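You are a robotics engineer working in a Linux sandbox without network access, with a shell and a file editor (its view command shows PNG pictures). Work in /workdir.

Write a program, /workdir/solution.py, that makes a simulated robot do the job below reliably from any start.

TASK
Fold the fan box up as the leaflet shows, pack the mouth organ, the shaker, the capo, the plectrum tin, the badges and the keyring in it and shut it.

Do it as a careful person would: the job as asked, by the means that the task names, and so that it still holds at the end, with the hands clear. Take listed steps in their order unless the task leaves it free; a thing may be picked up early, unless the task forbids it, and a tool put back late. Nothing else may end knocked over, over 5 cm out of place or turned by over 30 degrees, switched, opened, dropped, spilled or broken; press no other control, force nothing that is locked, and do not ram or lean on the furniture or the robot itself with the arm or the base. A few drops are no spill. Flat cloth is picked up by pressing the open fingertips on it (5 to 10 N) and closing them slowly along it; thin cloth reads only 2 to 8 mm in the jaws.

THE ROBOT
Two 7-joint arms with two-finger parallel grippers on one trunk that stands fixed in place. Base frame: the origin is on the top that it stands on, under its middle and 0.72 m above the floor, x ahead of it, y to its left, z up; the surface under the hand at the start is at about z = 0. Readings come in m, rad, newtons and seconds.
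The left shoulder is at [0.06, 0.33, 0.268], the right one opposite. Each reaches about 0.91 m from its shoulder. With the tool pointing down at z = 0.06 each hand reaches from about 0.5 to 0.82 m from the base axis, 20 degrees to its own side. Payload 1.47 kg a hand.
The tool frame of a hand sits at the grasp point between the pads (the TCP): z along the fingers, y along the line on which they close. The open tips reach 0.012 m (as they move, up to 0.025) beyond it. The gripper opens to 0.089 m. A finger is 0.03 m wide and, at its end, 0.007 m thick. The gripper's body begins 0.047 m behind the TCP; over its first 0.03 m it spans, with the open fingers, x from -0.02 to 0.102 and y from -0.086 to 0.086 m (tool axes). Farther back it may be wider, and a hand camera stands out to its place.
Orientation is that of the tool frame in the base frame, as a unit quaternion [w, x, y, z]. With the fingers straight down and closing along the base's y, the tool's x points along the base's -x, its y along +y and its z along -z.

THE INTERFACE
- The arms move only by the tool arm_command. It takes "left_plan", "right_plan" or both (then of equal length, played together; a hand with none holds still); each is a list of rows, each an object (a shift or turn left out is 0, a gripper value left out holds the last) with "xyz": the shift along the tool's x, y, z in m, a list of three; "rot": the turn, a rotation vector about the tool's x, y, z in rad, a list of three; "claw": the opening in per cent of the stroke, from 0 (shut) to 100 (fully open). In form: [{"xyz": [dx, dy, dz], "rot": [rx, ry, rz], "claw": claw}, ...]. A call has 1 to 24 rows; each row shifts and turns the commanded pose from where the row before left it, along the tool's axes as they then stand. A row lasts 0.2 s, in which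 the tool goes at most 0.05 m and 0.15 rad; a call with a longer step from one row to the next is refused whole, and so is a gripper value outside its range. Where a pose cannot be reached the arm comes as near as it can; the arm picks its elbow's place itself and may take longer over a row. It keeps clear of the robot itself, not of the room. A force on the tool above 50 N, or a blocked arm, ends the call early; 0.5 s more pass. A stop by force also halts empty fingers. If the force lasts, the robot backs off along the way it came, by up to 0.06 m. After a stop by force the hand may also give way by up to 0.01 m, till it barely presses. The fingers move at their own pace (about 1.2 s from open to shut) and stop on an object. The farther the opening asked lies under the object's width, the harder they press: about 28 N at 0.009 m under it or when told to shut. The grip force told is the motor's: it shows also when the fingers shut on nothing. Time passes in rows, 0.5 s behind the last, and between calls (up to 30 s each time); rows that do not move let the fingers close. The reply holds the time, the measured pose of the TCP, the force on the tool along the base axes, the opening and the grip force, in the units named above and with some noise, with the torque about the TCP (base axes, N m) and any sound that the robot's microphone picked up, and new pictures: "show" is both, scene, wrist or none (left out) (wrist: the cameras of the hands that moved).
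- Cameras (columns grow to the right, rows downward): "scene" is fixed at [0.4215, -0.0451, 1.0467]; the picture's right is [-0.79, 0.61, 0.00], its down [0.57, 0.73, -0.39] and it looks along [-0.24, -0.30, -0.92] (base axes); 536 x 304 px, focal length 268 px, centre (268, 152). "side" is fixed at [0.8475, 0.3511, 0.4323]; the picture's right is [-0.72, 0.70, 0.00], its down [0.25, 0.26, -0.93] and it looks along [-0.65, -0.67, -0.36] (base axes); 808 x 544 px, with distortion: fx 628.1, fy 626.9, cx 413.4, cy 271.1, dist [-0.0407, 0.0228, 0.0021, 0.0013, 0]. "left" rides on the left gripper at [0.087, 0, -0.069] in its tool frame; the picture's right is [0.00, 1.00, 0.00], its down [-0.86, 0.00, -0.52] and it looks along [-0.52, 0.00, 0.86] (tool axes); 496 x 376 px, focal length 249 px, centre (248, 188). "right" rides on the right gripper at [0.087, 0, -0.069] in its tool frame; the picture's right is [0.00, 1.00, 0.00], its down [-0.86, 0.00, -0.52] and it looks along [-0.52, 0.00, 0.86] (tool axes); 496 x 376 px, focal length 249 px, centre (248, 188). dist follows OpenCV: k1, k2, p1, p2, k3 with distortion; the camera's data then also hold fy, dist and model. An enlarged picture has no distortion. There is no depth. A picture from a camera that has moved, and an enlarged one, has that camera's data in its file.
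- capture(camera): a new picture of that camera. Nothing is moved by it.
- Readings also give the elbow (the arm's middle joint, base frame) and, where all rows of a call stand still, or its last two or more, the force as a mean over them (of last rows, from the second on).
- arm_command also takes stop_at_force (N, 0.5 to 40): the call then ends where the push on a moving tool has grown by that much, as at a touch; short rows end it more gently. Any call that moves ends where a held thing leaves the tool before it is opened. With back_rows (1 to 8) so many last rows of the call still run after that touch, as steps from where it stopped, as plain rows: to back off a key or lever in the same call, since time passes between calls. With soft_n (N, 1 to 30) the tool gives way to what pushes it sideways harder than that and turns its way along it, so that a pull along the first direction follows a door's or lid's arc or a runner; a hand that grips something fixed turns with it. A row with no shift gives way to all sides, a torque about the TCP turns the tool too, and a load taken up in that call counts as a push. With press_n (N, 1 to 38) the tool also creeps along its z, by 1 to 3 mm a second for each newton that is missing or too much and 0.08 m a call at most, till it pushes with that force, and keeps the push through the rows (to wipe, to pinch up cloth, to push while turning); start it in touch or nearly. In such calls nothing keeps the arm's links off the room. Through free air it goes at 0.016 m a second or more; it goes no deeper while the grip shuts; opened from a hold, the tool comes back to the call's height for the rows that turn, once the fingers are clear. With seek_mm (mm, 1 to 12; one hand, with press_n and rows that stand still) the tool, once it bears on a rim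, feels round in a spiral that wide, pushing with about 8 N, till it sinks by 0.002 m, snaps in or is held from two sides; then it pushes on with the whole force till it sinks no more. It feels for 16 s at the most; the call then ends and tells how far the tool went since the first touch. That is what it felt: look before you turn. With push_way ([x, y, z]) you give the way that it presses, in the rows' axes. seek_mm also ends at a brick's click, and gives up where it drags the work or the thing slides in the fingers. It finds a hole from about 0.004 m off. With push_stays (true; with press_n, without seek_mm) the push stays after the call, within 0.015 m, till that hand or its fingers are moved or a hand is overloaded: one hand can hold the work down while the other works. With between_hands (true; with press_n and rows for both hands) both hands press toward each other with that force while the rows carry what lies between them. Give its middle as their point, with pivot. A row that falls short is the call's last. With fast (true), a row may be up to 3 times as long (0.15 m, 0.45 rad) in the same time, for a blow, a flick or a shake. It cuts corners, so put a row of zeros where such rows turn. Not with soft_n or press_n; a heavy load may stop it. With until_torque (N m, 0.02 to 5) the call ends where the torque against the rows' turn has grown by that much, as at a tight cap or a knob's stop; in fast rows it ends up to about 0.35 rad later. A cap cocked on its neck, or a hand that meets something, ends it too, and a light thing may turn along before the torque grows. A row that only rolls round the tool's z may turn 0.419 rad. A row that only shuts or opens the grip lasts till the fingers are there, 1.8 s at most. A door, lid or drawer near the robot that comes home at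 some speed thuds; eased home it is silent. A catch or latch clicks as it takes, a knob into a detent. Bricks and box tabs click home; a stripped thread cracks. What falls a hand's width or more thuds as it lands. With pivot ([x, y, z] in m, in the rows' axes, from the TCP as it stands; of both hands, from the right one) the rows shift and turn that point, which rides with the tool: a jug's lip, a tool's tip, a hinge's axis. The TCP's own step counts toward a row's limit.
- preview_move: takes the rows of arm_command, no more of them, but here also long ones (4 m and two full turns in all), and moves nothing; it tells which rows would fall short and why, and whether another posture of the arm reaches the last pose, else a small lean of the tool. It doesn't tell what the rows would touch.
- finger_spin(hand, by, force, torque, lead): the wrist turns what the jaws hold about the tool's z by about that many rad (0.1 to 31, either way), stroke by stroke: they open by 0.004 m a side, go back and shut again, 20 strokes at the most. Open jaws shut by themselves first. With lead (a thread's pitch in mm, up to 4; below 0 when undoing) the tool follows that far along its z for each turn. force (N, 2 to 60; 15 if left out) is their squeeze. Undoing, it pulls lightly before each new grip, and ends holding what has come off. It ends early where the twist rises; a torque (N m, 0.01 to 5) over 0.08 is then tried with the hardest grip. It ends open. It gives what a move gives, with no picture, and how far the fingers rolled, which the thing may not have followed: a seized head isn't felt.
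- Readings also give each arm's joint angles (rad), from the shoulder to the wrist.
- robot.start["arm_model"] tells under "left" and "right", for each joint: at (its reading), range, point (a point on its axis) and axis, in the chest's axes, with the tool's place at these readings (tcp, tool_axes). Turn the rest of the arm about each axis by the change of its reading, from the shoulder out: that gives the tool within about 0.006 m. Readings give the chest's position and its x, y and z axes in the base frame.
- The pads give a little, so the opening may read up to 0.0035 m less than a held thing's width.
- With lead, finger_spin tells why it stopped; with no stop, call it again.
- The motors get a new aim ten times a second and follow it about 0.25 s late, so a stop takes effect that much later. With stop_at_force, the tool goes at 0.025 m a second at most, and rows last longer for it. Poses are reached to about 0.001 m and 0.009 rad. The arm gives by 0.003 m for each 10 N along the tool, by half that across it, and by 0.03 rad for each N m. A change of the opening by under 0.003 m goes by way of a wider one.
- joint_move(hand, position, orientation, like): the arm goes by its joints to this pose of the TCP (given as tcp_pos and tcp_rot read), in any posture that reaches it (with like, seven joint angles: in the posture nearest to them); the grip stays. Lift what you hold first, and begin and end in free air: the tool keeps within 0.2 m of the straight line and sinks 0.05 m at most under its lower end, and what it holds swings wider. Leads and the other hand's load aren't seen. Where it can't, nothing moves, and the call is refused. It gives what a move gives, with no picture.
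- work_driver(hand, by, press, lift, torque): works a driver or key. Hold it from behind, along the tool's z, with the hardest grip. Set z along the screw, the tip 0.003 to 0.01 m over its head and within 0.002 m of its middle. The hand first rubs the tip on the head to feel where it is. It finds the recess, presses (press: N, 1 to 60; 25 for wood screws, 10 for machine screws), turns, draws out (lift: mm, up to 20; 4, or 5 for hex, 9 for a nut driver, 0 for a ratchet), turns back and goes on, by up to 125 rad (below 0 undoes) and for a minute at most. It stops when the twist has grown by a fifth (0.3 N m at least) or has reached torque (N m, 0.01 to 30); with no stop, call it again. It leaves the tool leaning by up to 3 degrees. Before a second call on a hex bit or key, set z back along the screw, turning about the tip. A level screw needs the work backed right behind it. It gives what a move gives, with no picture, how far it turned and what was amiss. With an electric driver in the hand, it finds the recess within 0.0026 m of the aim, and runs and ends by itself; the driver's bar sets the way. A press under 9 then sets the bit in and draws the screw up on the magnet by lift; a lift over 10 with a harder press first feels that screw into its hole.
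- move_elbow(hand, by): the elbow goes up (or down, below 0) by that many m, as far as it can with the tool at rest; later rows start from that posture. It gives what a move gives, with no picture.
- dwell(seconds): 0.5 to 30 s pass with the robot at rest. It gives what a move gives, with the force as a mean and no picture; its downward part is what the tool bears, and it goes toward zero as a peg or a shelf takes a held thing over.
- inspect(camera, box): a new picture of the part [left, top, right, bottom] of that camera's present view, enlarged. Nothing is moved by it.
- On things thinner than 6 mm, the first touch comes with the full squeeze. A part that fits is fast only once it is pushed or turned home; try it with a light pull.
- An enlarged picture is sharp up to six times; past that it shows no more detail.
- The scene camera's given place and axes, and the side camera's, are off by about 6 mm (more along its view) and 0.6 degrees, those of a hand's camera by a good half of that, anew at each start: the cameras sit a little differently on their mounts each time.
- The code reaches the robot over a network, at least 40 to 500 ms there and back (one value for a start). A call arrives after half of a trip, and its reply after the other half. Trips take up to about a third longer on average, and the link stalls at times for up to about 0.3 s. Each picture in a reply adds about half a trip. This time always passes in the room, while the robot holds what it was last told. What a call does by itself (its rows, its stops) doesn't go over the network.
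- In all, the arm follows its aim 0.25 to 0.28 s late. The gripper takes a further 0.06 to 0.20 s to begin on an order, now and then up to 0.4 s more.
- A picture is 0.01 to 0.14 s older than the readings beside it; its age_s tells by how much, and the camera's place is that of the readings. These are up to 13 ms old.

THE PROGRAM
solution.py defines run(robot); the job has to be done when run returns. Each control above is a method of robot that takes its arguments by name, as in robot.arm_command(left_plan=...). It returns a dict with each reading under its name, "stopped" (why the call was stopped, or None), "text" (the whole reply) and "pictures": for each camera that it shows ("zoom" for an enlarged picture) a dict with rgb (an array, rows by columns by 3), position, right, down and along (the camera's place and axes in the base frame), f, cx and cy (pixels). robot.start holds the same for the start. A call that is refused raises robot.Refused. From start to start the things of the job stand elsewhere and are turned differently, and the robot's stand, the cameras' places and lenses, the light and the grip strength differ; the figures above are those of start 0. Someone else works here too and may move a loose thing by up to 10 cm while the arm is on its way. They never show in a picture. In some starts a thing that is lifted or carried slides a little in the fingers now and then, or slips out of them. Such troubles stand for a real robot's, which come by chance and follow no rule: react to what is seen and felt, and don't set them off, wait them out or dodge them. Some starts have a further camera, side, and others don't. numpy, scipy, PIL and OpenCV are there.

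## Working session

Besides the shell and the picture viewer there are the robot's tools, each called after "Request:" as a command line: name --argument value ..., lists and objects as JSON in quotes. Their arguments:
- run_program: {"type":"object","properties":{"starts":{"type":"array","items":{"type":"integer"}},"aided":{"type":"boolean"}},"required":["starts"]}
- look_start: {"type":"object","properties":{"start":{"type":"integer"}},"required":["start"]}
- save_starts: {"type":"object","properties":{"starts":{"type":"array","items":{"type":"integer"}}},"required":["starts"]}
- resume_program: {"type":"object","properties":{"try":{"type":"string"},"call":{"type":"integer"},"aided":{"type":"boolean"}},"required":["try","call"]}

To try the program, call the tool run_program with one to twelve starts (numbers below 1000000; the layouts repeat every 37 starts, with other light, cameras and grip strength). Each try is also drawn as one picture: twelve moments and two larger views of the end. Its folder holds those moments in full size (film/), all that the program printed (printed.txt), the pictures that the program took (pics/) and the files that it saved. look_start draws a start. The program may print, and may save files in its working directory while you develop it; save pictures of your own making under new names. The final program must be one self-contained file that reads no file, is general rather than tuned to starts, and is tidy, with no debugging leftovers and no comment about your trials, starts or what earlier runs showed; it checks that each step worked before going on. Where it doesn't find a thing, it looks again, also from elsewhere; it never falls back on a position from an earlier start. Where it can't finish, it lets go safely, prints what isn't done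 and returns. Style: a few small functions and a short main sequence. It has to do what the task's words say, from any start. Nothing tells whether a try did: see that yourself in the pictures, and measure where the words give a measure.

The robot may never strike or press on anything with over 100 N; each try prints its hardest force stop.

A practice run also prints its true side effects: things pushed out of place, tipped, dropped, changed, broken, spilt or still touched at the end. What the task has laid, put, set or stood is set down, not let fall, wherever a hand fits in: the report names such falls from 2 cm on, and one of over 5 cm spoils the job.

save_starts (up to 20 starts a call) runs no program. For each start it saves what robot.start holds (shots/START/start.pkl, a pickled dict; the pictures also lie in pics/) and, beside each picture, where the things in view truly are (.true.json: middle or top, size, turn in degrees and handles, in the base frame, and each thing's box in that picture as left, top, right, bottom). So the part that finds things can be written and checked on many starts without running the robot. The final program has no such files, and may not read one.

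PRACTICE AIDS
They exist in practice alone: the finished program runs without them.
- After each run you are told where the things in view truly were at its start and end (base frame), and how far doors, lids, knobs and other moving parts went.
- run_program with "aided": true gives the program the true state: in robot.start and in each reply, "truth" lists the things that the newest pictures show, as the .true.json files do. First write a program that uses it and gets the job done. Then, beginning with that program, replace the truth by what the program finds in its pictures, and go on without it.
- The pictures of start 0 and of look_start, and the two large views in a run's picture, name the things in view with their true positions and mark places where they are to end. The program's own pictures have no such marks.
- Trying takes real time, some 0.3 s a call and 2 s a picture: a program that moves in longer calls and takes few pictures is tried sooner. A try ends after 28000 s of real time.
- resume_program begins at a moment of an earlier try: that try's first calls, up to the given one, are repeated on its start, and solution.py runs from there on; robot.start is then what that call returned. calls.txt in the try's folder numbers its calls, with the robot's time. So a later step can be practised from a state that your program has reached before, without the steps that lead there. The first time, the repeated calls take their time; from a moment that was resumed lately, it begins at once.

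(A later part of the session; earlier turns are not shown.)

```bash
cd /workdir && cat dev/card.py dev/see.py
```

```text
# ---------------------------------------------------------------- the box

CARD = 0.003
Panel = namedtuple('Panel', 'parent hinge out corners')


def blank():
    """The panels of the flat box; x runs to its right and y from the floor to the lid."""
    def panel(parent, corners):
        corners = np.c_[np.array(corners), np.zeros(len(corners))]
        out = unit(np.cross(Z, corners[-1] - corners[0]))
        return Panel(parent, (corners[0] + corners[-1]) / 2, out * np.sign(out @ (corners[1] - corners[0])), corners)

    def strip(parent, near, far, half, far_half=None):
        return panel(parent, [(half, near), (far_half or half, far), (-(far_half or half), far), (-half, near)])
    panels = {'floor': strip(None, -0.0915, 0.0915, 0.0965), 'front wall': strip('floor', -0.0915, -0.1425, 0.0965),
              'rim': strip('front wall', -0.1425, -0.149, 0.092), 'inner wall': strip('rim', -0.149, -0.197, 0.092),
              'back wall': strip('floor', 0.0915, 0.1425, 0.0965), 'lid': strip('back wall', 0.1425, 0.3156, 0.0925),
              'flap': strip('lid', 0.3156, 0.358, 0.087, 0.076)}
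    side = np.array([(0.0965, -0.088), (0.1475, -0.088), (0.1475, 0.088), (0.0965, 0.088)])
    ear = np.array([(0.145, 0.088), (0.145, 0.126), (0.1355, 0.1465), (0.0995, 0.1465), (0.0995, 0.088)])
    wing = np.array([(0.0925, 0.1495), (0.113, 0.16), (0.124, 0.175), (0.135, 0.196), (0.135, 0.292), (0.0925, 0.3085)])
    for name, sx in (('right', 1), ('left', -1)):
        panels[name + ' side'] = panel('floor', side * (sx, 1))
        panels[name + ' front ear'] = panel(name + ' side', ear * (sx, -1))
        panels[name + ' back ear'] = panel(name + ' side', ear * (sx, 1))
        panels[name + ' wing'] = panel('lid', wing * (sx, 1))
    return panels


def borders(corners):
    """The two ends and the outward normal of each edge of a convex panel."""
    ends = np.roll(corners, -1, 0)
    normals = np.array([unit(np.cross(Z, d)) for d in ends - corners])
    return corners, ends, normals * np.sign(np.sum(normals * (corners - corners.mean(0)), 1))[:, None]


def edge_marks(spacing=0.008):
    """Points along the edges of all flat panels, the outward normals there, and their panels' numbers."""
    marks = [(a + (b - a) * t, normal, k) for k, edges in enumerate(BORDERS) for a, b, normal in zip(*edges)
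             for count in [int(np.linalg.norm(b - a) / spacing)] for t in (np.arange(count) + 0.5) / max(count, 1)]
    return [np.array(column) for column in zip(*marks)]


def face_marks(spacing=0.015):
    """Points all over the flat panels, and their panels' numbers."""
    points = grid(np.arange(-0.141, 0.15, spacing), np.arange(-0.19, 0.36, spacing)).reshape(-1, 3)
    panel, index = np.nonzero([on_panel(points, k) for k in range(len(PANELS))])
    return points[index], panel


def on_panel(points, k):
    corners, _, normals = BORDERS[k]
    return (points @ normals.T < np.sum(corners * normals, 1)).all(-1)


def grid(xs, ys, z=0.0):
    return np.stack(np.broadcast_arrays(xs[:, None], ys[None], z), -1)


PANELS = blank()
NAMES = list(PANELS)
BORDERS = [borders(panel.corners) for panel in PANELS.values()]
EDGES, NORMALS, EDGE_PANEL = edge_marks()
FACES, FACE_PANEL = face_marks()


class Box(Frame):
    """Where the box stands, and by how many degrees each panel is folded."""

    def __init__(self, x, y, yaw, angles=None):
        super().__init__(x, y, yaw)
        self.angles = angles or dict.fromkeys(NAMES, 0.0)
        creases = Rotation.from_rotvec([np.cross(p.out, Z) * np.radians(self.angles[n]) for n, p in PANELS.items()])
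        placed = {None: (self.R, self.c + Z * CARD / 2)}
        for (name, panel), crease in zip(PANELS.items(), creases.as_matrix()):
            R, t = placed[panel.parent]
            placed[name] = R @ crease, t + R @ (panel.hinge - crease @ panel.hinge)
        self.turns, self.shifts = (np.array(v) for v in zip(*(placed[name] for name in NAMES)))

    def __getitem__(self, name):
        return self.angles[name]

    def at(self, frame):
        return Box(*frame.c[:2], frame.yaw, self.angles)

    def folded(self, angles):
        return Box(*self.c[:2], self.yaw, {**self.angles, **angles})

    def placed(self, points, panels):
        """Where points of the flat blank have come to."""
        return np.einsum('nij,nj->ni', self.turns[panels], points) + self.shifts[panels]

    def points(self):
        return np.vstack([self.placed(FACES, FACE_PANEL), self.placed(EDGES, EDGE_PANEL)])

    def face_hit(self, eye, rays):
        """The number of the panel whose face each ray meets first; -1 for a cut edge or no card."""
        first, depth = np.full(len(rays), -1), np.full(len(rays), np.inf)
        for k, (R, t) in enumerate(zip(self.turns, self.shifts)):
            start, along = (eye - t) @ R, rays @ R
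            for side, result in ((1, k), (-1, -1)):
                s = (side * np.sign(start[2]) * CARD / 2 - start[2]) / (along[:, 2] + 1e-12)
                hit = on_panel(start + s[:, None] * along, k) & (s > 0) & (s < depth)
                first[hit], depth[hit] = result, s[hit]
        return first


# ---------------------------------------------------------------- seeing the box

CELL = 0.005
DESK = grid(np.arange(-0.25, 0.75, CELL), np.arange(-0.9, 0.9, CELL))
Lens = namedtuple('Lens', 'mount cast')


class View:
    """A hand camera's picture. Colours are logarithms, so that their differences hold in shadow."""

    def __init__(self, picture, lens, balls):
        self.picture, self.lens = picture, lens
        self.f, self.centre = picture['f'], np.array([picture['cx'], picture['cy']]) - 0.5
        self.colour = np.log(picture['rgb'].astype(np.float32) + 4)
        self.teal = np.clip(self.colour[..., 1] - self.colour[..., 0], -0.15, 0.45) / 0.6
        height, width = self.teal.shape
        rays = self.rays(grid(np.arange(0, height, 4), np.arange(0, width, 4))[..., 1::-1])
        offsets = balls[:, :3] - self.camera()[0]
        tangent = np.sum(offsets ** 2, 1) - balls[:, 3] ** 2
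        hidden = (rays @ offsets[tangent > 0].T > np.sqrt(tangent[tangent > 0])).any(-1)
        hidden[-5:] = True
        self.clear = cv2.resize((~hidden).astype(np.float32), (width, height))

    def camera(self):
        """Its place and axes, corrected by the shift and the turn found for its mount."""
        axes = np.array([self.picture[name] for name in ('right', 'down', 'along')])
        return self.picture['position'] + self.lens.mount[:3] @ axes, Rotation.from_rotvec(self.lens.mount[3:]).as_matrix() @ axes

    def project(self, points):
        eye, axes = self.camera()
        local = (points - eye) @ axes.T
        return self.centre + self.f * local[..., :2] / np.maximum(local[..., 2:], 1e-3)

    def rays(self, pixels):
        rays = np.concatenate([(pixels - self.centre) / self.f, np.ones_like(pixels[..., :1])], -1) @ self.camera()[1]
        return rays / np.linalg.norm(rays, axis=-1, keepdims=True)

    def sees(self, pixels):
        return sample(self.clear, pixels) > 0.99


def sample(image, pixels):
    """The image at rows of pixels; zero outside it."""
    return cv2.remap(image, np.clip(pixels, -9, 9999).astype(np.float32), None, cv2.INTER_LINEAR)


def seen_edges(view, box, reach):
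    """The edge marks at which the view ought to show teal ending, and where within reach pixels it does.
    Gives the marks, their panels, their pixels and normals in the picture, the offsets and the contrasts."""
    eye, _ = view.camera()
    facing = np.sign(np.sum((eye - box.shifts) * box.turns[:, :, 2], 1))
    marks = EDGES + np.outer(facing[EDGE_PANEL], Z) * CARD / 2
    pixels, along, out = (view.project(box.placed(marks + d, EDGE_PANEL)) for d in (0, 0.001 * np.cross(Z, NORMALS), 0.001 * NORMALS))
    normals = (along - pixels)[:, ::-1] * (1, -1)
    normals *= (np.sign(np.sum(normals * (out - pixels), 1)) / (np.linalg.norm(normals, axis=1) + 1e-9))[:, None]
    inside, outside = box.face_hit(eye, view.rays(np.vstack([pixels - 1.5 * normals, pixels + normals]))).reshape(2, -1)
    steps = np.arange(-reach - 1, reach + 1.1, 0.5)
    lines = pixels[:, None] + steps[:, None] * normals[:, None]
    use = (inside == EDGE_PANEL) & (outside < 0) & view.sees(lines).all(1)
    profile = sample(view.teal, lines)[use]
    drop = profile[:, :-4] - profile[:, 4:]
    best = (drop * (1 - 0.3 * abs(steps[2:-2]) / reach)).argmax(1)
    near = (abs(np.arange(drop.shape[1]) - best[:, None]) <= 2) * drop.clip(0) ** 2 + 1e-9
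    return marks[use], EDGE_PANEL[use], pixels[use], normals[use], near @ steps[2:-2] / near.sum(1), drop.max(1)


def support(views, box):
    """How well the pictures bear out the edges and the faces of this box."""
    score = 0.0
    for view in views:
        *_, offsets, contrasts = seen_edges(view, box, 3)
        score += np.sum(np.clip(contrasts / 0.4, 0, 1) * (1 - (offsets / 4) ** 2) - 0.4)
        pixels = grid(np.arange(5, view.teal.shape[1], 10), np.arange(5, view.teal.shape[0], 10)).reshape(1, -1, 3)[..., :2]
        covered = (box.face_hit(view.camera()[0], view.rays(pixels[0])) >= 0) & view.sees(pixels)[0]
        score += 0.5 * np.sum(np.sign(sample(view.teal, pixels)[0, covered] - 0.25))
    return score


def agreement(views, box, reach=3):
    """The share of the box's edges that the views show where they belong."""
    contrasts = np.concatenate([seen_edges(view, box, reach)[-1] for view in views])
    return (np.sum(contrasts > 0.2) + 5) / (len(contrasts) + 10)


def fit(views, box, creases=(), mounts=(), reaches=(8, 4, 2, 2)):
    """Adjusts the box's place, the named creases and the given camera mounts to the edges in the views."""
    first = np.r_[box.c[:2], box.yaw, [box[name] for name in creases], np.ravel(mounts)]
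    spread = np.r_[0.01, 0.01, 3, [8] * len(creases), ([0.002] * 3 + [0.003] * 3) * len(mounts)]

    def unpack(change):
        values = first + change * spread
        for mount, value in zip(mounts, values[3 + len(creases):].reshape(-1, 6)):
            mount[:] = value
        return Box(*values[:3], {**box.angles, **dict(zip(creases, values[3:]))})

    def errors(change, found):
        now = unpack(change)
        return np.concatenate([change] + [
            (np.sum((view.project(now.placed(marks, panels)) - pixels) * normals, 1) - offsets)[contrasts > 0.2]
            for view, (marks, panels, pixels, normals, offsets, contrasts) in zip(views, found)])
    change = np.zeros(len(first))
    for reach in reaches:
        found = [seen_edges(view, unpack(change), reach) for view in views]
        change = least_squares(errors, change, args=(found,), loss='cauchy', f_scale=reach / 3, max_nfev=8).x
    return unpack(change)


def search(views, box, reach, turns):
    """The place within reach, and the turn, at which the box covers teal and its outline borders on something else."""
    local, best = box.at(Frame(0, 0, 0)), []
    shifts = grid(*[np.linspace(-reach, reach, 21)] * 2).reshape(-1, 1, 3)
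    faces, ring = local.placed(FACES, FACE_PANEL)[::2], local.placed(EDGES + 0.012 * NORMALS, EDGE_PANEL)[::2]
    open_ring = [ring[box.face_hit(view.camera()[0], box.point(ring) - view.camera()[0]) < 0] for view in views]
    for yaw in box.yaw + np.asarray(turns):
        frame, score = Frame(*box.c[:2], yaw), 0
        for view, around in zip(views, open_ring):
            for points, weight in ((faces, 1), (around, -1)):
                pixels = view.project(frame.point(points) + shifts)
                score = score + weight * np.sum(view.sees(pixels) * (sample(view.teal, pixels) - 0.25), 1)
        best.append((score.max(), Frame(*(box.c + shifts[score.argmax(), 0])[:2], yaw)))
    return box.at(max(best, key=lambda b: b[0])[1])


def find_box(views, box):
    """The box, folded as given, wherever the views show most teal."""
    teal = sum(view.sees(pixels) & (sample(view.teal, pixels) > 0.3) for view in views for pixels in [view.project(DESK)])
    i, j = np.unravel_index(cv2.blur((teal > 0).astype(np.float32), (50, 50)).argmax(), teal.shape)
    box = search(views, box.at(Frame(*DESK[i, j, :2], 0)), 0.16, range(0, 360, 8))
    return fit(views, search(views, box, 0.02, range(-6, 7, 2)), reaches=(12, 6, 3))


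def find_folds(views, box, choices):
    """From each list of choices the folds that fit the views best; then all are adjusted together."""
    box = fit(views, box, reaches=(12, 6))
    for options in choices:
        likely = sorted((box.folded(option) for option in [{}] + options), key=partial(support, views))[-3:]
        box = max((fit(views, one, list(options[0]), reaches=(8, 4, 2)) for one in likely), key=partial(support, views))
    return fit(views, box, [name for name in NAMES if abs(box[name]) > 3], reaches=(4, 2, 2))


def angles(name, first, last, step=6):
    return [{name: angle} for angle in range(first, last + 1, step)]


def crossed(some, others):
    return [{**one, **other} for one in some for other in others]
```

```bash
cd /workdir && cat dev/desk.py dev/bench.py
```

```text
# ---------------------------------------------------------------- seeing the desk and the things on it

WOOD, GREY = np.array([0.27, -0.43]), np.array([0.06, -0.08])
Item = namedtuple('Item', 'name size corner chroma slot')
ITEMS = [Item('shaker', (0.07, 0.034, 0.02), 0.005, (0.39, -0.45), (0.0, -0.037, 90)),
         Item('capo', (0.074, 0.032, 0.017), 0.001, (0.13, -0.14), (-0.004, 0.043, 90)),
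         Item('mouth organ', (0.104, 0.03, 0.022), 0.001, (0.9, -0.22), (-0.055, 0.03, 90)),
         Item('keyring', (0.046, 0.038, 0.019), 0.001, (0.11, -0.14), (-0.052, -0.052, 90)),
         Item('plectrum tin', (0.06, 0.035, 0.016), 0.005, (0.27, -1.05), (0.052, -0.038, 0)),
         Item('badges', (0.048, 0.048, 0.018), 0.024, (0.62, -0.62), (0.05, 0.03, 0))]
BOARD = (0.25, 0.21, 0.008)


def chroma(colour):
    return colour[..., ::2] - colour[..., 1:2]


def colour_cast(views, box):
    """How the wood round the flat blank looks to a camera, against how it looks in plain light."""
    ring = box.placed(EDGES + 0.02 * NORMALS, EDGE_PANEL)[None]
    return np.median(np.vstack([chroma(sample(view.colour, pixels))[view.sees(pixels) & (sample(view.teal, pixels) < 0)]
                                for view in views for pixels in [view.project(ring)]]), 0) - WOOD


def edge_turns(image):
    """For each pixel, the way its edge runs, as cosine and sine of twice the angle; weak edges count less."""
    dx, dy = (np.atleast_3d(cv2.Sobel(image, cv2.CV_32F, *order)) / 8 for order in ((1, 0), (0, 1)))
    return np.stack([(dx * dx - dy * dy).sum(2), (2 * dx * dy).sum(2)], 2) / ((dx * dx + dy * dy).sum(2, keepdims=True) + 0.005)


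def rectangle(size, corner, yaw, steps):
    """How deep the points of a square grid lie in a rectangle with round corners."""
    beyond = abs(grid(steps, steps) @ turn(Z, yaw))[..., :2] - np.array(size[:2]) / 2 + corner
    return corner - np.linalg.norm(beyond.clip(0), axis=2) - beyond.max(2).clip(None, 0)


def mean_under(image, stencil):
    weight = np.linalg.norm(np.atleast_3d(stencil), axis=2).sum()
    return cv2.matchTemplate(image.astype(np.float32), (stencil / weight).astype(np.float32), cv2.TM_CCORR)


def best_match(scores, points):
    """The highest of the scores, which are given for each turn, and the frame at which it is reached."""
    yaw = max(scores, key=lambda yaw: scores[yaw].max())
    i, j = np.add(np.unravel_index(scores[yaw].argmax(), scores[yaw].shape), (len(points) - len(scores[yaw])) // 2)
    return scores[yaw].max(), Frame(*points[i, j, :2], yaw)


def find_item(view, item, near, reach, bottom, cell=0.0015):
    """How well, and where within reach of the point near, the item's outline and colour fit the view best."""
    k = int(np.hypot(*item.size[:2]) / 2 / cell) + 3
    inner, outer = (np.arange(-n, n + 1) * cell for n in (k, k + int(reach / cell)))
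    points = grid(near[0] + outer, near[1] + outer, bottom + item.size[2])
    pixels = view.project(points)
    colour, clear, tint = sample(view.colour, pixels), view.sees(pixels), item.chroma - GREY
    seen = chroma(cv2.blur(colour, (2, 2))) - view.lens.cast - GREY
    off = seen - np.clip(seen @ tint / (tint @ tint), 0.6, 1.4)[..., None] * tint
    edges, alike = edge_turns(colour) * clear[..., None], np.exp(-np.sum(off ** 2, 2) / (0.015 + 0.03 * tint @ tint)) * clear
    scores = {}
    for yaw in range(0, 180 if item.size[0] > item.size[1] else 1, 3):
        depth = rectangle(item.size, item.corner, yaw, inner) / cell
        rim = edge_turns(depth.astype(np.float32)) * np.exp(-2.2 * depth ** 2)[..., None]
        scores[yaw] = mean_under(edges, rim) * (0.3 + 0.7 * mean_under(alike, abs(depth - 3) < 1.7))
    return best_match(scores, points)


def find_board(wood, other):
    """A patch of the board's size with wood all round it."""
    depths = {yaw: rectangle(BOARD, 0, yaw, np.arange(-36, 37) * CELL) for yaw in range(0, 180, 3)}
    score, board = best_match({yaw: mean_under(other, depth > 0) * mean_under(wood, abs(depth + 0.012) < 0.008)
                               for yaw, depth in depths.items()}, DESK)
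    if score < 0.4:
        raise Trouble('the board with the gifts is not to be seen')
    return board


def signed_distance(mask):
    """How deep each cell lies in the mask; below zero outside it."""
    inside, outside = (cv2.distanceTransform(m.astype(np.uint8), cv2.DIST_L2, 5) for m in (mask, ~mask))
    return CELL * (np.minimum(inside, 200) - np.minimum(outside, 200))


def patches(mask, narrowest, area):
    """The outlines, in cells, of the mask's larger parts."""
    solid = cv2.morphologyEx(mask.astype(np.uint8), cv2.MORPH_OPEN, np.ones([round(narrowest / CELL)] * 2, np.uint8))
    return [c for c in cv2.findContours(solid, cv2.RETR_EXTERNAL, cv2.CHAIN_APPROX_NONE)[0] if cv2.contourArea(c) * CELL ** 2 > area]


def filled(outlines):
    return cv2.drawContours(np.zeros(DESK.shape[:2], np.uint8), outlines, -1, 1, cv2.FILLED) > 0


class Desk:
    """How deep each spot lies in the desk's top, in the gift board, and in the board or a standing leaflet."""

    def __init__(self, views, box):
        seen, light = np.zeros(DESK.shape[:2], bool), np.zeros(DESK.shape[:2])
        for view in views:
            pixels = view.project(DESK)
            colour = sample(cv2.blur(view.colour, (3, 3)), pixels)
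            wood = np.linalg.norm(chroma(colour) - view.lens.cast - WOOD, axis=2) < 0.15
            seen |= view.sees(pixels)
            light = np.maximum(light, view.sees(pixels) * wood * np.exp(colour[..., 1]))
        lit = filled(patches(light > 0.45 * np.percentile(light[light > 0], 75), 0.025, 0.03))
        rows, columns = (np.flatnonzero(lit.sum(axis) * CELL > 0.08) for axis in (1, 0))
        top = np.zeros_like(lit)
        top[rows[0]:rows[-1] + 1, columns[0]:columns[-1] + 1] = True
        other = seen & (light == 0) & (cdist(DESK.reshape(-1, 3), box.points()[::2]).min(1).reshape(seen.shape) > 0.02)
        board = find_board(light > 0, other)
        self.top, self.middle_of_board = signed_distance(top), board.c
        self.board = signed_distance((abs(board.local(DESK)) < np.array(BOARD) / 2).all(2))
        sheets = filled([cv2.convexHull(c) for c in patches(other & (self.top > 0.015) & (self.board < -0.03), 0.02, 0.008)])
        self.taken = np.maximum(self.board, signed_distance(sheets))
        feet = [DESK[i, j] for outline in patches(sheets, CELL, 0) for j, i in outline[::6, 0]]
        self.sheet_balls = np.array([[x + z / 2, y, z, 0.02] for x, y, _ in feet if 0.1 < x < 0.62
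                                     for z in np.arange(0.02, 0.28, 0.04)]).reshape(-1, 4)
        self.board_balls = np.array([[*p, 0.033] for p in DESK[::7, ::7][self.board[::7, ::7] > 0.01]])

    @staticmethod
    def depth(field, points):
        """How deep the points lie in the top, the board or what is taken."""
        cells = np.round((np.asarray(points) - DESK[0, 0])[..., :2] / CELL).astype(int).clip(0, np.array(field.shape) - 1)
        return field[cells[..., 0], cells[..., 1]]


# ---------------------------------------------------------------- looking and making room

LENS = np.array([0.087, 0, -0.069])
Job = namedtuple('Job', 'ways holds costs', defaults=((), 0.0))
Step = namedtuple('Step', 'name panel plan act done choices', defaults=((),))


def view_poses(target, eye, o=None):
    """Poses of a hand whose camera looks from eye, clear of the fingers, at the target."""
    ray = unit(target - eye)
    aim = Rotation.from_rotvec(np.cross(ray, Z)).as_matrix()
    turns = [aim @ down(side, -side, 22) for side in (turn(Z, heading) @ X for heading in range(0, 360, 30))]
    return [Pose(eye - R @ LENS, R, o) for R in turns]


def alone(poses):
    return [[pose._replace(o=OPEN)] for pose in poses]


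class Bench:
    """The robot at the desk, with what it knows of the desk, the box and the gifts."""

    def __init__(self, robot):
        self.arms, self.box, self.desk, self.places = Arms(robot), Box(0, 0, 0), None, {}
        self.planner, self.squared = self.arms.planner, set()
        self.lenses = {hand: Lens(np.zeros(6), np.zeros(2)) for hand in HANDS}

    def picture(self, hand):
        robot = [MAST] + [part for h in HANDS for part in (self.arms.balls(h), self.planner.arms[h].column(0.07))]
        return View(self.arms.call('capture', camera=hand)['pictures'][hand], self.lenses[hand], np.vstack(robot))

    def view_from_above(self, target, height, hands=HANDS):
        poses = [pose for d in (0, 0.06) for pose in view_poses(target, target + [d, 0, height], OPEN)]
        plan = self.planner.alone(alone(poses), np.repeat([0, 0.005], 12), hands)
        self.arms.travel(plan.hand, poses[plan.index], plan.q)
        return self.picture(plan.hand)

    def overview(self, x):
        views = []
        for hand, side in zip(HANDS, (1, -1)):
            views += [self.view_from_above(np.array([x, side * y, 0]), 0.5, [hand]) for y in (0.58, 0.33, 0.05)]
            self.arms.park(hand)
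        return views

    def views_of_box(self, avoid=()):
        """One picture from either hand, with the box lengthwise in it, and turned away from the views to avoid."""
        middle = self.box.points().mean(0) * [1, 1, 0]
        above = np.array([max(middle[0], 0.2), middle[1], self.arms.height + 0.18])
        sides = [[pose for d in (0, 0.08) for pose in view_poses(middle, above + [d, y, 0])] for y in (0.14, -0.14)]
        costs = [np.array([0.01 * abs(pose.R[:, 1] @ self.box.R[:, 0]) + 0.02 * tilt(pose) for pose in poses]) for poses in sides]
        for view, poses, cost in zip(avoid, sides, costs):
            cost += [0.01 * pose.R[:, 1] @ view.picture['right'] for pose in poses]
        plans = self.planner.together(*map(alone, sides), np.add.outer(*costs))
        for hand in HANDS:
            self.arms.rise(hand)
        for plan, poses in zip(plans, sides):
            self.arms.travel(plan.hand, poses[plan.index], plan.q)
        return [self.picture(plan.hand) for plan in plans]

    def survey(self):
        """Finds the flat box, learns from it how the cameras sit and tint, and maps the desk."""
        for hand in HANDS:
            self.arms.shift(hand, (0.38 - self.arms.aim[hand].p[2]) * Z, step=0.04)
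        for hand in HANDS:
            self.arms.park(hand)
        views = []
        for x in (0.28, 0.4, 0.2):
            views += self.overview(x)
            self.box = find_box(views, self.box)
            if agreement(views, self.box, 6) > 0.6:
                break
        else:
            raise Trouble('the flat box is not to be seen')
        self.arms.height = 0.2
        near = self.views_of_box()
        views += near + self.views_of_box(near)
        self.box = fit(views, self.box, mounts=[lens.mount for lens in self.lenses.values()], reaches=(12, 8, 4, 2, 2))
        for lens in self.lenses.values():
            lens.cast[:] = colour_cast([view for view in views if view.lens is lens], self.box)
        self.desk = Desk(views, self.box)
        self.know(self.box)

    def know(self, box):
        self.box, self.arms.height = box, max(0.15, box.points()[:, 2].max() + 0.07)
        self.planner.things = np.vstack([self.desk.sheet_balls, self.desk.board_balls])

    def look(self, choices=()):
        """Finds the box again: first where it ought to be, then anywhere in view, then all over the desk."""
        views = self.views_of_box()
        box = find_folds(views, self.box, choices)
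        for wide in (False, True):
            if agreement(views, box) < 0.6:
                views = views + self.overview(0.3) if wide else views
                box = max(box, find_folds(views, find_box(views, self.box), choices), key=partial(support, views))
        if agreement(views, box) < 0.45:
            raise Trouble('the box is not to be seen')
        self.know(box)

    def approach(self, plan, pose):
        """Brings the hand over the pose and makes sure that the box is still where it was."""
        self.arms.over(plan, pose)
        if agreement([self.picture(plan.hand)], self.box, 5) < 0.35:
            raise Trouble('the box has been moved')

    def plan(self, job, frame):
        """The working and the holding hand's plans for a job, were the box at this frame."""
        paths = [[frame.pose(pose) for pose in outline(way)] for way in job.ways]
        costs = np.array([0.03 * tilt(path[1]) + self.at_brink(path[2]) for path in paths])
        if not job.holds:
            return self.planner.alone(paths, costs + job.costs), None
        holds = [frame.pose(pose) for pose in job.holds]
        loose = self.desk.depth(self.desk.top, [pose.p for pose in holds]) < 0.025
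        return self.planner.together(paths, [[lifted(pose), pose] for pose in holds],
                                     job.costs + np.add.outer(costs, loose + 0.03 * np.array([tilt(pose) for pose in holds])))

    def at_brink(self, pose):
        """Whether a fingertip that is set on the desk might catch on its edge."""
        tips = pose.p + np.array([[0, side * pose.o / 2, tip(pose.o)] for side in (1, -1)]) @ pose.R.T
        lowest = tips[tips[:, 2].argmin()]
        return bool(lowest[2] < 0.012 and -0.02 < self.desk.depth(self.desk.top, lowest) < 0.025)

    def leeway(self, frame):
        """How far the box at this frame is from tipping off the desk, from other things, and from the robot's feet."""
        points = frame.point(self.box.local(self.box.points()[::3]))
        corners = self.desk.depth(self.desk.top, frame.point(PANELS['floor'].corners))
        middles = self.desk.depth(self.desk.top, [frame.c, points.mean(0)])
        feet = cdist(points[:, :2], [(0, 0)] + [arm.foot[:2] for arm in self.planner.arms.values()]).min(0) - (0.045, 0.065, 0.065)
        return np.array([min(corners.min() + 0.04, middles.min() - 0.045), -self.desk.depth(self.desk.taken, points).max() - 0.012, feet.min()])

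    def station(self, steps, patience):
        """A place to which the box can be slid and at which the arms have room for all these steps."""
        grips, now = slide_grips(self.box), np.minimum(self.leeway(self.box) - (0.003, 0.003, 0.015), 0)
        frames = [Frame(x, y, self.box.yaw + turned) for x in np.arange(0.18, 0.41, 0.02) for y in np.arange(-0.28, 0.29, 0.04)
                  for turned in (range(-110, 111, 10) if walls(self.box) else [0])]
        focus = np.mean([PANELS[step.panel].hinge for step in steps], 0) * 0.7
        frames.sort(key=lambda f: np.linalg.norm((f.point(focus) - 0.35 * X) * (1, 0.5, 0)) + 0.3 * apart(f, self.box))
        tried = []
        for frame in frames:
            if any(apart(frame, other) < 0.045 - room for room, other in tried) or self.leeway(frame).min() < 0:
                continue
            if all((self.leeway(between) >= now).all() for between in self.box.toward(frame, 9)[1:-1]):
                room = 1.0
                for plan in [step.plan for step in steps] + [lambda bench, goal: plan_slide(bench, grips, goal)]:
                    room = min(room, plan(self, frame)[0].room) if room > 0 else room
                tried.append((max(room, 0), frame))
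                if room > 0.02 or len(tried) > patience:
                    break
        room, frame = max(tried, key=lambda t: t[0], default=(0, None))
        return frame if room > ROOM else None

    def make_room(self, steps):
        """Slides the box to where the first of the steps, and if it can be the next ones too, can be done."""
        goal = len(steps) > 1 and self.station(steps[:3], 15) or self.station(steps[:1], 100)
        if not goal:
            raise Trouble('there is no place at which the arms have room for the %s' % steps[0].name)
        slide(self, slide_grips(self.box), goal)


ROOM = 0.008


def apart(frame, other):
    return np.linalg.norm(frame.c - other.c) + 0.003 * abs(frame.yaw - other.yaw)


def outline(way):
    """The few poses by which a way, a list of strokes, is judged."""
    return [lifted(way[0][0])] + [pose for stroke in way for pose in stroke[::max(1, (len(stroke) - 1) // 4)]]


def walls(box):
    """The walls that stand upright enough to be taken hold of."""
    return [name for name in ('right side', 'left side') if box[name] > 70] + ['front wall'] * (box['rim'] + box['inner wall'] > 160)


def wall_grips(names):
    return [Pose(PANELS[name].hinge - 0.003 * (name == 'front wall') * out + 0.052 * Z, turn(out, slant) @ down(camera * np.cross(Z, out)), 0.05)
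            for name in names for out in [PANELS[name].out] for camera in (1, -1) for slant in (0, -20, 20)]


def slide_grips(box):
    """The box is moved by a wall or, while it has none, by fingertips pressed on the middle of the blank."""
    return wall_grips(walls(box)) or holds([(0, 0.06)], X, np.ones((1, 3)))


def plan_slide(bench, grips, goal):
    paths = [[frame.pose(grip) for frame in bench.box.toward(goal, 13)] for grip in grips]
    plan = bench.planner.alone([outline([path]) for path in paths], 0.03 * np.array([tilt(grip) for grip in grips]))
    return plan, paths[plan.index]


def slide(bench, grips, goal):
    arms, (plan, path) = bench.arms, plan_slide(bench, grips, goal)
    arms.park(other_hand(plan.hand))
    bench.approach(plan, path[0])
    if walls(bench.box):
        arms.go(plan.hand, path[0])
        with arms.pinching(plan.hand, path[0].o):
            arms.go(plan.hand, [pose._replace(o=0) for pose in path[1:]])
    else:
        arms.press(plan.hand, path[0], -10 * Z)
        arms.shift(plan.hand, goal.c - bench.box.c, step=0.008)
    bench.box = bench.box.at(goal)
```

```bash
cd /workdir && cat dev/fold.py
```

```text
# ---------------------------------------------------------------- folding

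RIM = np.array([[sx * 0.1, y, 0.045] for sx in (1, -1) for y in np.arange(-0.14, 0.141, 0.02)]
               + [[sx * 0.0925, y, 0.04] for sx in (1, -1) for y in np.arange(0.18, 0.31, 0.02)]
               + [[sx * x, sy * 0.088, 0.047] for sx in (1, -1) for sy in (1, -1) for x in (0.045, 0.065, 0.085)])
BACK = np.array([[x, 0.0915, z] for x in np.arange(-0.09, 0.091, 0.03) for z in np.arange(0.04, 0.23, 0.03)])


def clears(pose, upright):
    """Whether knuckles, body and camera of the hand stay off these points of upright card."""
    return gap(pose.p + HAND[2:8, :3] @ pose.R.T, HAND[2:8, 3], upright, 0.005) > 0


def holds(points, away, upright=RIM):
    """Poses of shut fingertips on the card at the points, leaning roughly away from the work."""
    leans = [(away, 12), (away, 30)] + [(turn(Z, a) @ away, 30) for a in (-90, -45, 45, 90)]
    poses = [tips_at(np.r_[point[:2], CARD], down(turn(Z, a) @ X, *lean))
             for point in points for a in (0, 90, 180, 270) for lean in leans]
    return [pose for pose in poses if clears(pose, upright)]


def hold_and_reach(bench, job, push=-14 * Z):
    """One hand holds the card down; the other comes over the start of its way, which is returned."""
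    arms, box, (work, hold) = bench.arms, bench.box, bench.plan(job, bench.box)
    way = [[box.pose(pose) for pose in stroke] for stroke in job.ways[work.index]]
    if hold:
        pose = box.pose(job.holds[hold.index])
        bench.approach(hold, pose)
        arms.press(hold.hand, pose, box.R @ push)
        arms.over(work, way[0][0], other_holds=True)
    else:
        arms.park(other_hand(work.hand))
        bench.approach(work, way[0][0])
    return work.hand, way


def round_crease(first, last, r, last_r=None, out=0.0, z=0.0):
    """Pairs of distance out from a crease and height, on an arc round it."""
    return [(r * cos(a) + out, r * sin(a) + z) for r, a in zip(np.linspace(r, last_r or r, 9), np.linspace(first, last, 9))]


def scoop_job(name, width, along, inside, bend, o=0.05, first=32):
    """A pad meets the edge of a flat panel, lifts it by friction and bends it upright. Then the shut
    fingertips lay it over and take it down by its free edge."""
    hinge, out = PANELS[name].hinge, PANELS[name].out
    lift = [((width - 0.008) * cos(a), (width - 0.008) * sin(a)) for a in range(0, first + 1, 8)]
    sweep = [(width + 0.011, 0.025)] + round_crease(70, 128, width - 0.011, out=0.009, z=0.001)
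    sweep += [(width * cos(a) + 0.004, width * sin(a) - 0.0005) for a in (131, 141, 152, 163)]

    def way(start, R):
        strokes = [[tips_at(start + out * d + Z * z, R, o, out) for d, z in stroke]
                   for stroke in ([(width + 0.009, 0.006), (width + 0.009, 0)], lift, bend)]
        return strokes + [[tips_at(start + out * d + Z * z, R) for d, z in sweep]] * name.endswith(('side', 'wing'))
    side = np.cross(Z, out)
    starts = [hinge + abs(side) * s for s in along]
    ways = [way(start, turn(out, slant) @ down(camera * side, out, 6)) for start in starts for camera in (1, -1) for slant in (0, -25, 25)]
    poses = [holds([start - out * d for d in inside], -out) for start in starts]
    in_line = np.equal.outer(np.arange(len(ways)) // 6, [k for k, some in enumerate(poses) for _ in some])
    return Job(ways, sum(poses, []), np.where(in_line, 0, 1))


def push_edge(arms, hand, start, pose, inward, newtons):
    """Sets the pad on the desk and pushes it against the card's edge; returns how far past the pose it had to go."""
    idle, extra, sink = arms.force(hand), 0.0, 0.0025
    arms.go(hand, moved(start, -sink * Z), step=0.002, rest=2)
    if arms.pose(hand).p[2] < start.p[2] - 0.0015:
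        sink = 0.0005
        arms.go(hand, moved(start, -sink * Z))
    sink += 0.0002 * newtons * max(0, inward @ arms.to_shoulder(hand))
    for _ in range(4):
        arms.go(hand, moved(pose, inward * extra - sink * Z), step=0.004, rest=2)
        missing = newtons + (arms.force(hand) - idle) @ inward
        if missing < 2:
            break
        extra += min(missing / 1500, 0.005)
    return extra if missing < newtons / 2 else None


def lift_edge(arms, hand, hover, desk, lift, inward, newtons):
    """A first short lift leaves the edge off the desk, so that the pad can then take it from lower down."""
    for _ in range(5):
        arms.settle(hand, hover)
        idle = arms.force(hand)
        extra = push_edge(arms, hand, desk, lift[0], inward, newtons)
        if extra is None:
            arms.shift(hand, 0.01 * Z)
            continue
        arms.go(hand, [moved(pose, inward * extra) for pose in lift[1:]], step=0.008, rest=2)
        lifting = (idle - arms.force(hand)) @ inward > 1.5
        arms.go(hand, [moved(lift[-1], -0.03 * inward), moved(hover, 0.02 * Z - 0.005 * inward)])
        if lifting:
            return extra
    raise Trouble('the pad slips off the edge of the card')


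def lay_over(arms, hand, sweep, out):
    """Card springs back by half, so the panel is bent as far as it goes."""
    arms.go(hand, [lifted(arms.aim[hand], 0.09), lifted(sweep[0], 0.09)._replace(o=None)])
    arms.grip(hand, 0)
    arms.go(hand, sweep[:-4])
    arms.follow(hand, sweep[-4:], out)
    for _ in range(4):
        if arms.force(hand)[2] < 13:
            arms.shift(hand, -0.003 * Z + 0.001 * arms.to_shoulder(hand), step=0.003, rest=2)
    arms.go(hand, moved(sweep[-4], 0.03 * Z - 0.01 * out), step=0.012)


def scoop(bench, job, name, newtons=17):
    arms, angle, out = bench.arms, bench.box[name], PANELS[name].out
    hand, ((hover, desk), lift, bend, *sweep) = hold_and_reach(bench, job, newtons * (0.35 * out - 1.8 * Z))
    inward = bench.box.R @ -out
    if angle < 38 or not sweep:
        extra = lift_edge(arms, hand, hover, desk, lift, inward, newtons) if angle < 8 else 0.004
        arms.go(hand, hover)
        arms.go(hand, [desk, moved(bend[0], inward * extra / 2)], step=0.005)
        arms.go(hand, [moved(pose, inward * extra / 2) for pose in bend[1:]], step=0.015, rest=2)
        arms.go(hand, [bend[-2], bend[-3]])
    if sweep:
        lay_over(arms, hand, sweep[0], -inward)
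    arms.rise(hand)


def against(point, push, R, off=0.0):
    """Shut fingertips at the back of an upright panel through the point, to be pushed that way."""
    thick = abs(push @ R[:, 0]) * 0.015 + abs(push @ R[:, 1]) * 0.01 + max(0, -push @ R[:, 2]) * (0.052 - point[2])
    return tips_at(point - push * (thick + CARD / 2 + off), R)


def ear_job(name):
    """Shut fingertips sweep an upright ear round its crease."""
    sx, sy = np.sign(PANELS[name].hinge[:2])

    def at(R, angle, off=0.0):
        along, across = sy * Y * cos(angle) - sx * X * sin(angle), -sx * X * cos(angle) - sy * Y * sin(angle)
        return against(np.array([sx * 0.0965, sy * 0.088, 0.015]) + along * 0.04, across, R, off)
    turns = [down(turn(Z, a) @ X, *lean) for a in (0, 90, 180, 270)
             for lean in [(X, 0)] + [(turn(Z, b) @ X, 20) for b in (0, 90, 180, 270)]]
    ways = [[[at(R, -65, 0.006)] + [at(R, angle) for angle in np.linspace(-45, 165, 20)]] for R in turns if R[2, 0] > -0.1]
    points = [(-sx * x, -sy * y) for x in (-0.03, 0.03) for y in (0.03, 0.115)]
    return Job(ways, holds(points, unit([-0.5 * sx, -sy, 0])))


def fold_ear(bench, job, name):
    hand, (sweep,) = hold_and_reach(bench, job)
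    bench.arms.go(hand, sweep + sweep[:10:-2])
    bench.arms.rise(hand)


def on_creases(start, lengths, angles, s, off):
    """The point s along the last panel and off outside it, in a chain of three creases from the floor's edge at start."""
    turned = np.cumsum([*angles, -90])
    y, z = np.array([*lengths, s, off]) @ np.column_stack([cos(turned), sin(turned)])
    return np.array([0, start + np.sign(start) * y, CARD / 2 + z])


def on_front(wall, rim, inner, s):
    return on_creases(-0.0915, (0.051, 0.0065), (wall, rim, inner), s, 0)


def on_lid(wall, lid, flap, s, off=0.0):
    return on_creases(0.0915, (0.051, 0.1731), (wall, lid, flap), s, off)


def leaning(camera, slant, lean):
    """Fingers that close along the box's y, slanted toward its side and leaning toward its front."""
    return turn(X, lean) @ turn(Y, slant) @ down(camera * X)


def finger_at(point, side, R, o):
    """The pose with the tip of the finger toward the box's front (side -1) or back (side 1) at the point."""
    return Pose(point - R @ [0, side * np.sign(R[1, 1]) * o / 2, tip(o)], R, o)


def curl_job():
    """The hand holds the inner wall and takes the three front creases through these angles."""
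    states = ((42, 17, 5), (35, 35, 20), (28, 55, 32), (25, 65, 39), (22, 75, 45))
    return Job([[[Pose(on_front(*state, 0.043), leaning(camera, slant, 90 - sum(state)), 0.07) for state in states]]
                for camera in (1, -1) for slant in (0, -20, 20)])


def curl(bench, job, name):
    hand, (path,) = hold_and_reach(bench, job)
    bench.arms.go(hand, path[0])
    with bench.arms.pinching(hand, 0.05):
        bench.arms.go(hand, [pose._replace(o=0) for pose in path[1:] + path[-2:0:-1]])
    bench.arms.rise(hand)


def square_job(name):
    return Job([[[moved(grip, -0.008 * Z)] * 2] for grip in wall_grips([name])])


def square(bench, job, name):
    """A pinch leaves the side upright."""
    hand, ((grip, _),) = hold_and_reach(bench, job)
    bench.arms.go(hand, grip)
    with bench.arms.pinching(hand, grip.o):
        bench.squared.add(name)
    bench.arms.rise(hand)


def lock_job():
    """The outer fingertip stands the wall up while the inner one rolls the inner wall over the ears and down."""
    reach = [(0.105, 0.035, 50, 0.05), (0.05, 0.04, 50, 0.05), (0.022, 0.045, 50, 0.05)]
    roll = [(0.004, 0.046 - 0.001 * k, 50 - 10 * k, 0.05 - 0.0036 * k) for k in range(6)]
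    roll += [(0.003, z, 0, o) for z, o in ((0.037, 0.028), (0.033, 0.025), (0.028, 0.024), (0.022, 0.024), (0.016, 0.024))]
    pinch = [(0.009, 0.02, -10, 0.03), (0.009, 0.02, -10, 0.014)]
    ways = [[[finger_at(np.array([0, -0.0915 - d, z]), -1, leaning(camera, slant, lean), o) for d, z, lean, o in stroke]
             for stroke in (reach, roll, pinch)] for camera in (1, -1) for slant in (0, -12, 12)]
    return Job(ways, holds([(x, y) for x in (-0.03, 0.03) for y in (0.04, 0.115)], Y))


def lock(bench, job, name):
    """Rolls the front over the ears, pinches the inner wall home and presses the rim till the tabs click."""
    arms, box, (hand, (reach, roll, pinch)) = bench.arms, bench.box, hold_and_reach(bench, job)
    if 'front wall' not in walls(box):
        arms.heard.clear()
        arms.go(hand, reach)
        arms.follow(hand, roll, box.R @ Y)
    arms.go(hand, pinch[0])
    arms.rise(other_hand(hand))
    arms.go(hand, [Pose((pinch[0].p + pinch[1].p) / 2, pinch[1].R, 0.02), pinch[1]], rest=2)
    with arms.pinching(hand, 0.03):
        rim = Pose(box.point([0, -0.086, 0.055]) - pinch[1].R[:, 2] * tip(0), pinch[1].R, 0)
    arms.go(hand, lifted(pinch[1], 0.1)._replace(o=0.03))
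    arms.grip(hand, 0)
    arms.press(hand, rim, -12 * Z)
    arms.rise(hand)


def back_job():
    """Held by its flap, the lid has its crease broken and then draws the back wall up."""
    states = [(0, 0, 0), (1, 12, 4), (2, 24, 8), (3, 36, 12), (15, 28, 12), (30, 20, 14), (45, 14, 18), (60, 12, 25),
              (74, 10, 32), (87, 10, 40), (96, 10, 46)]
    ways = [[[Pose(on_lid(wall, lid, 90 + lean - wall - lid, 0.042), leaning(camera, slant, lean), 0) for wall, lid, lean in states]]
            for camera in (1, -1) for slant in (0, -20, 20)]
    return Job(ways, holds([(x, y) for x in (-0.035, 0.035) for y in (0, 0.025)], -Y, np.vstack([RIM, BACK])))


def raise_back(bench, job, name):
    arms, (hand, (path,)) = bench.arms, hold_and_reach(bench, job, -20 * Z)
    arms.grip(hand, 0.085)
    arms.go(hand, moved(path[0], bench.box.R @ [0, 0.012, 0])._replace(o=0.085))
    arms.go(hand, path[0]._replace(o=0.03), step=0.003)
    arms.height = 0.29
    with arms.pinching(hand, 0.085):
        arms.go(hand, path[1:], step=0.012, rest=2)
        arms.go(hand, path[-2:5:-1], step=0.02)
    arms.rise(hand)
```

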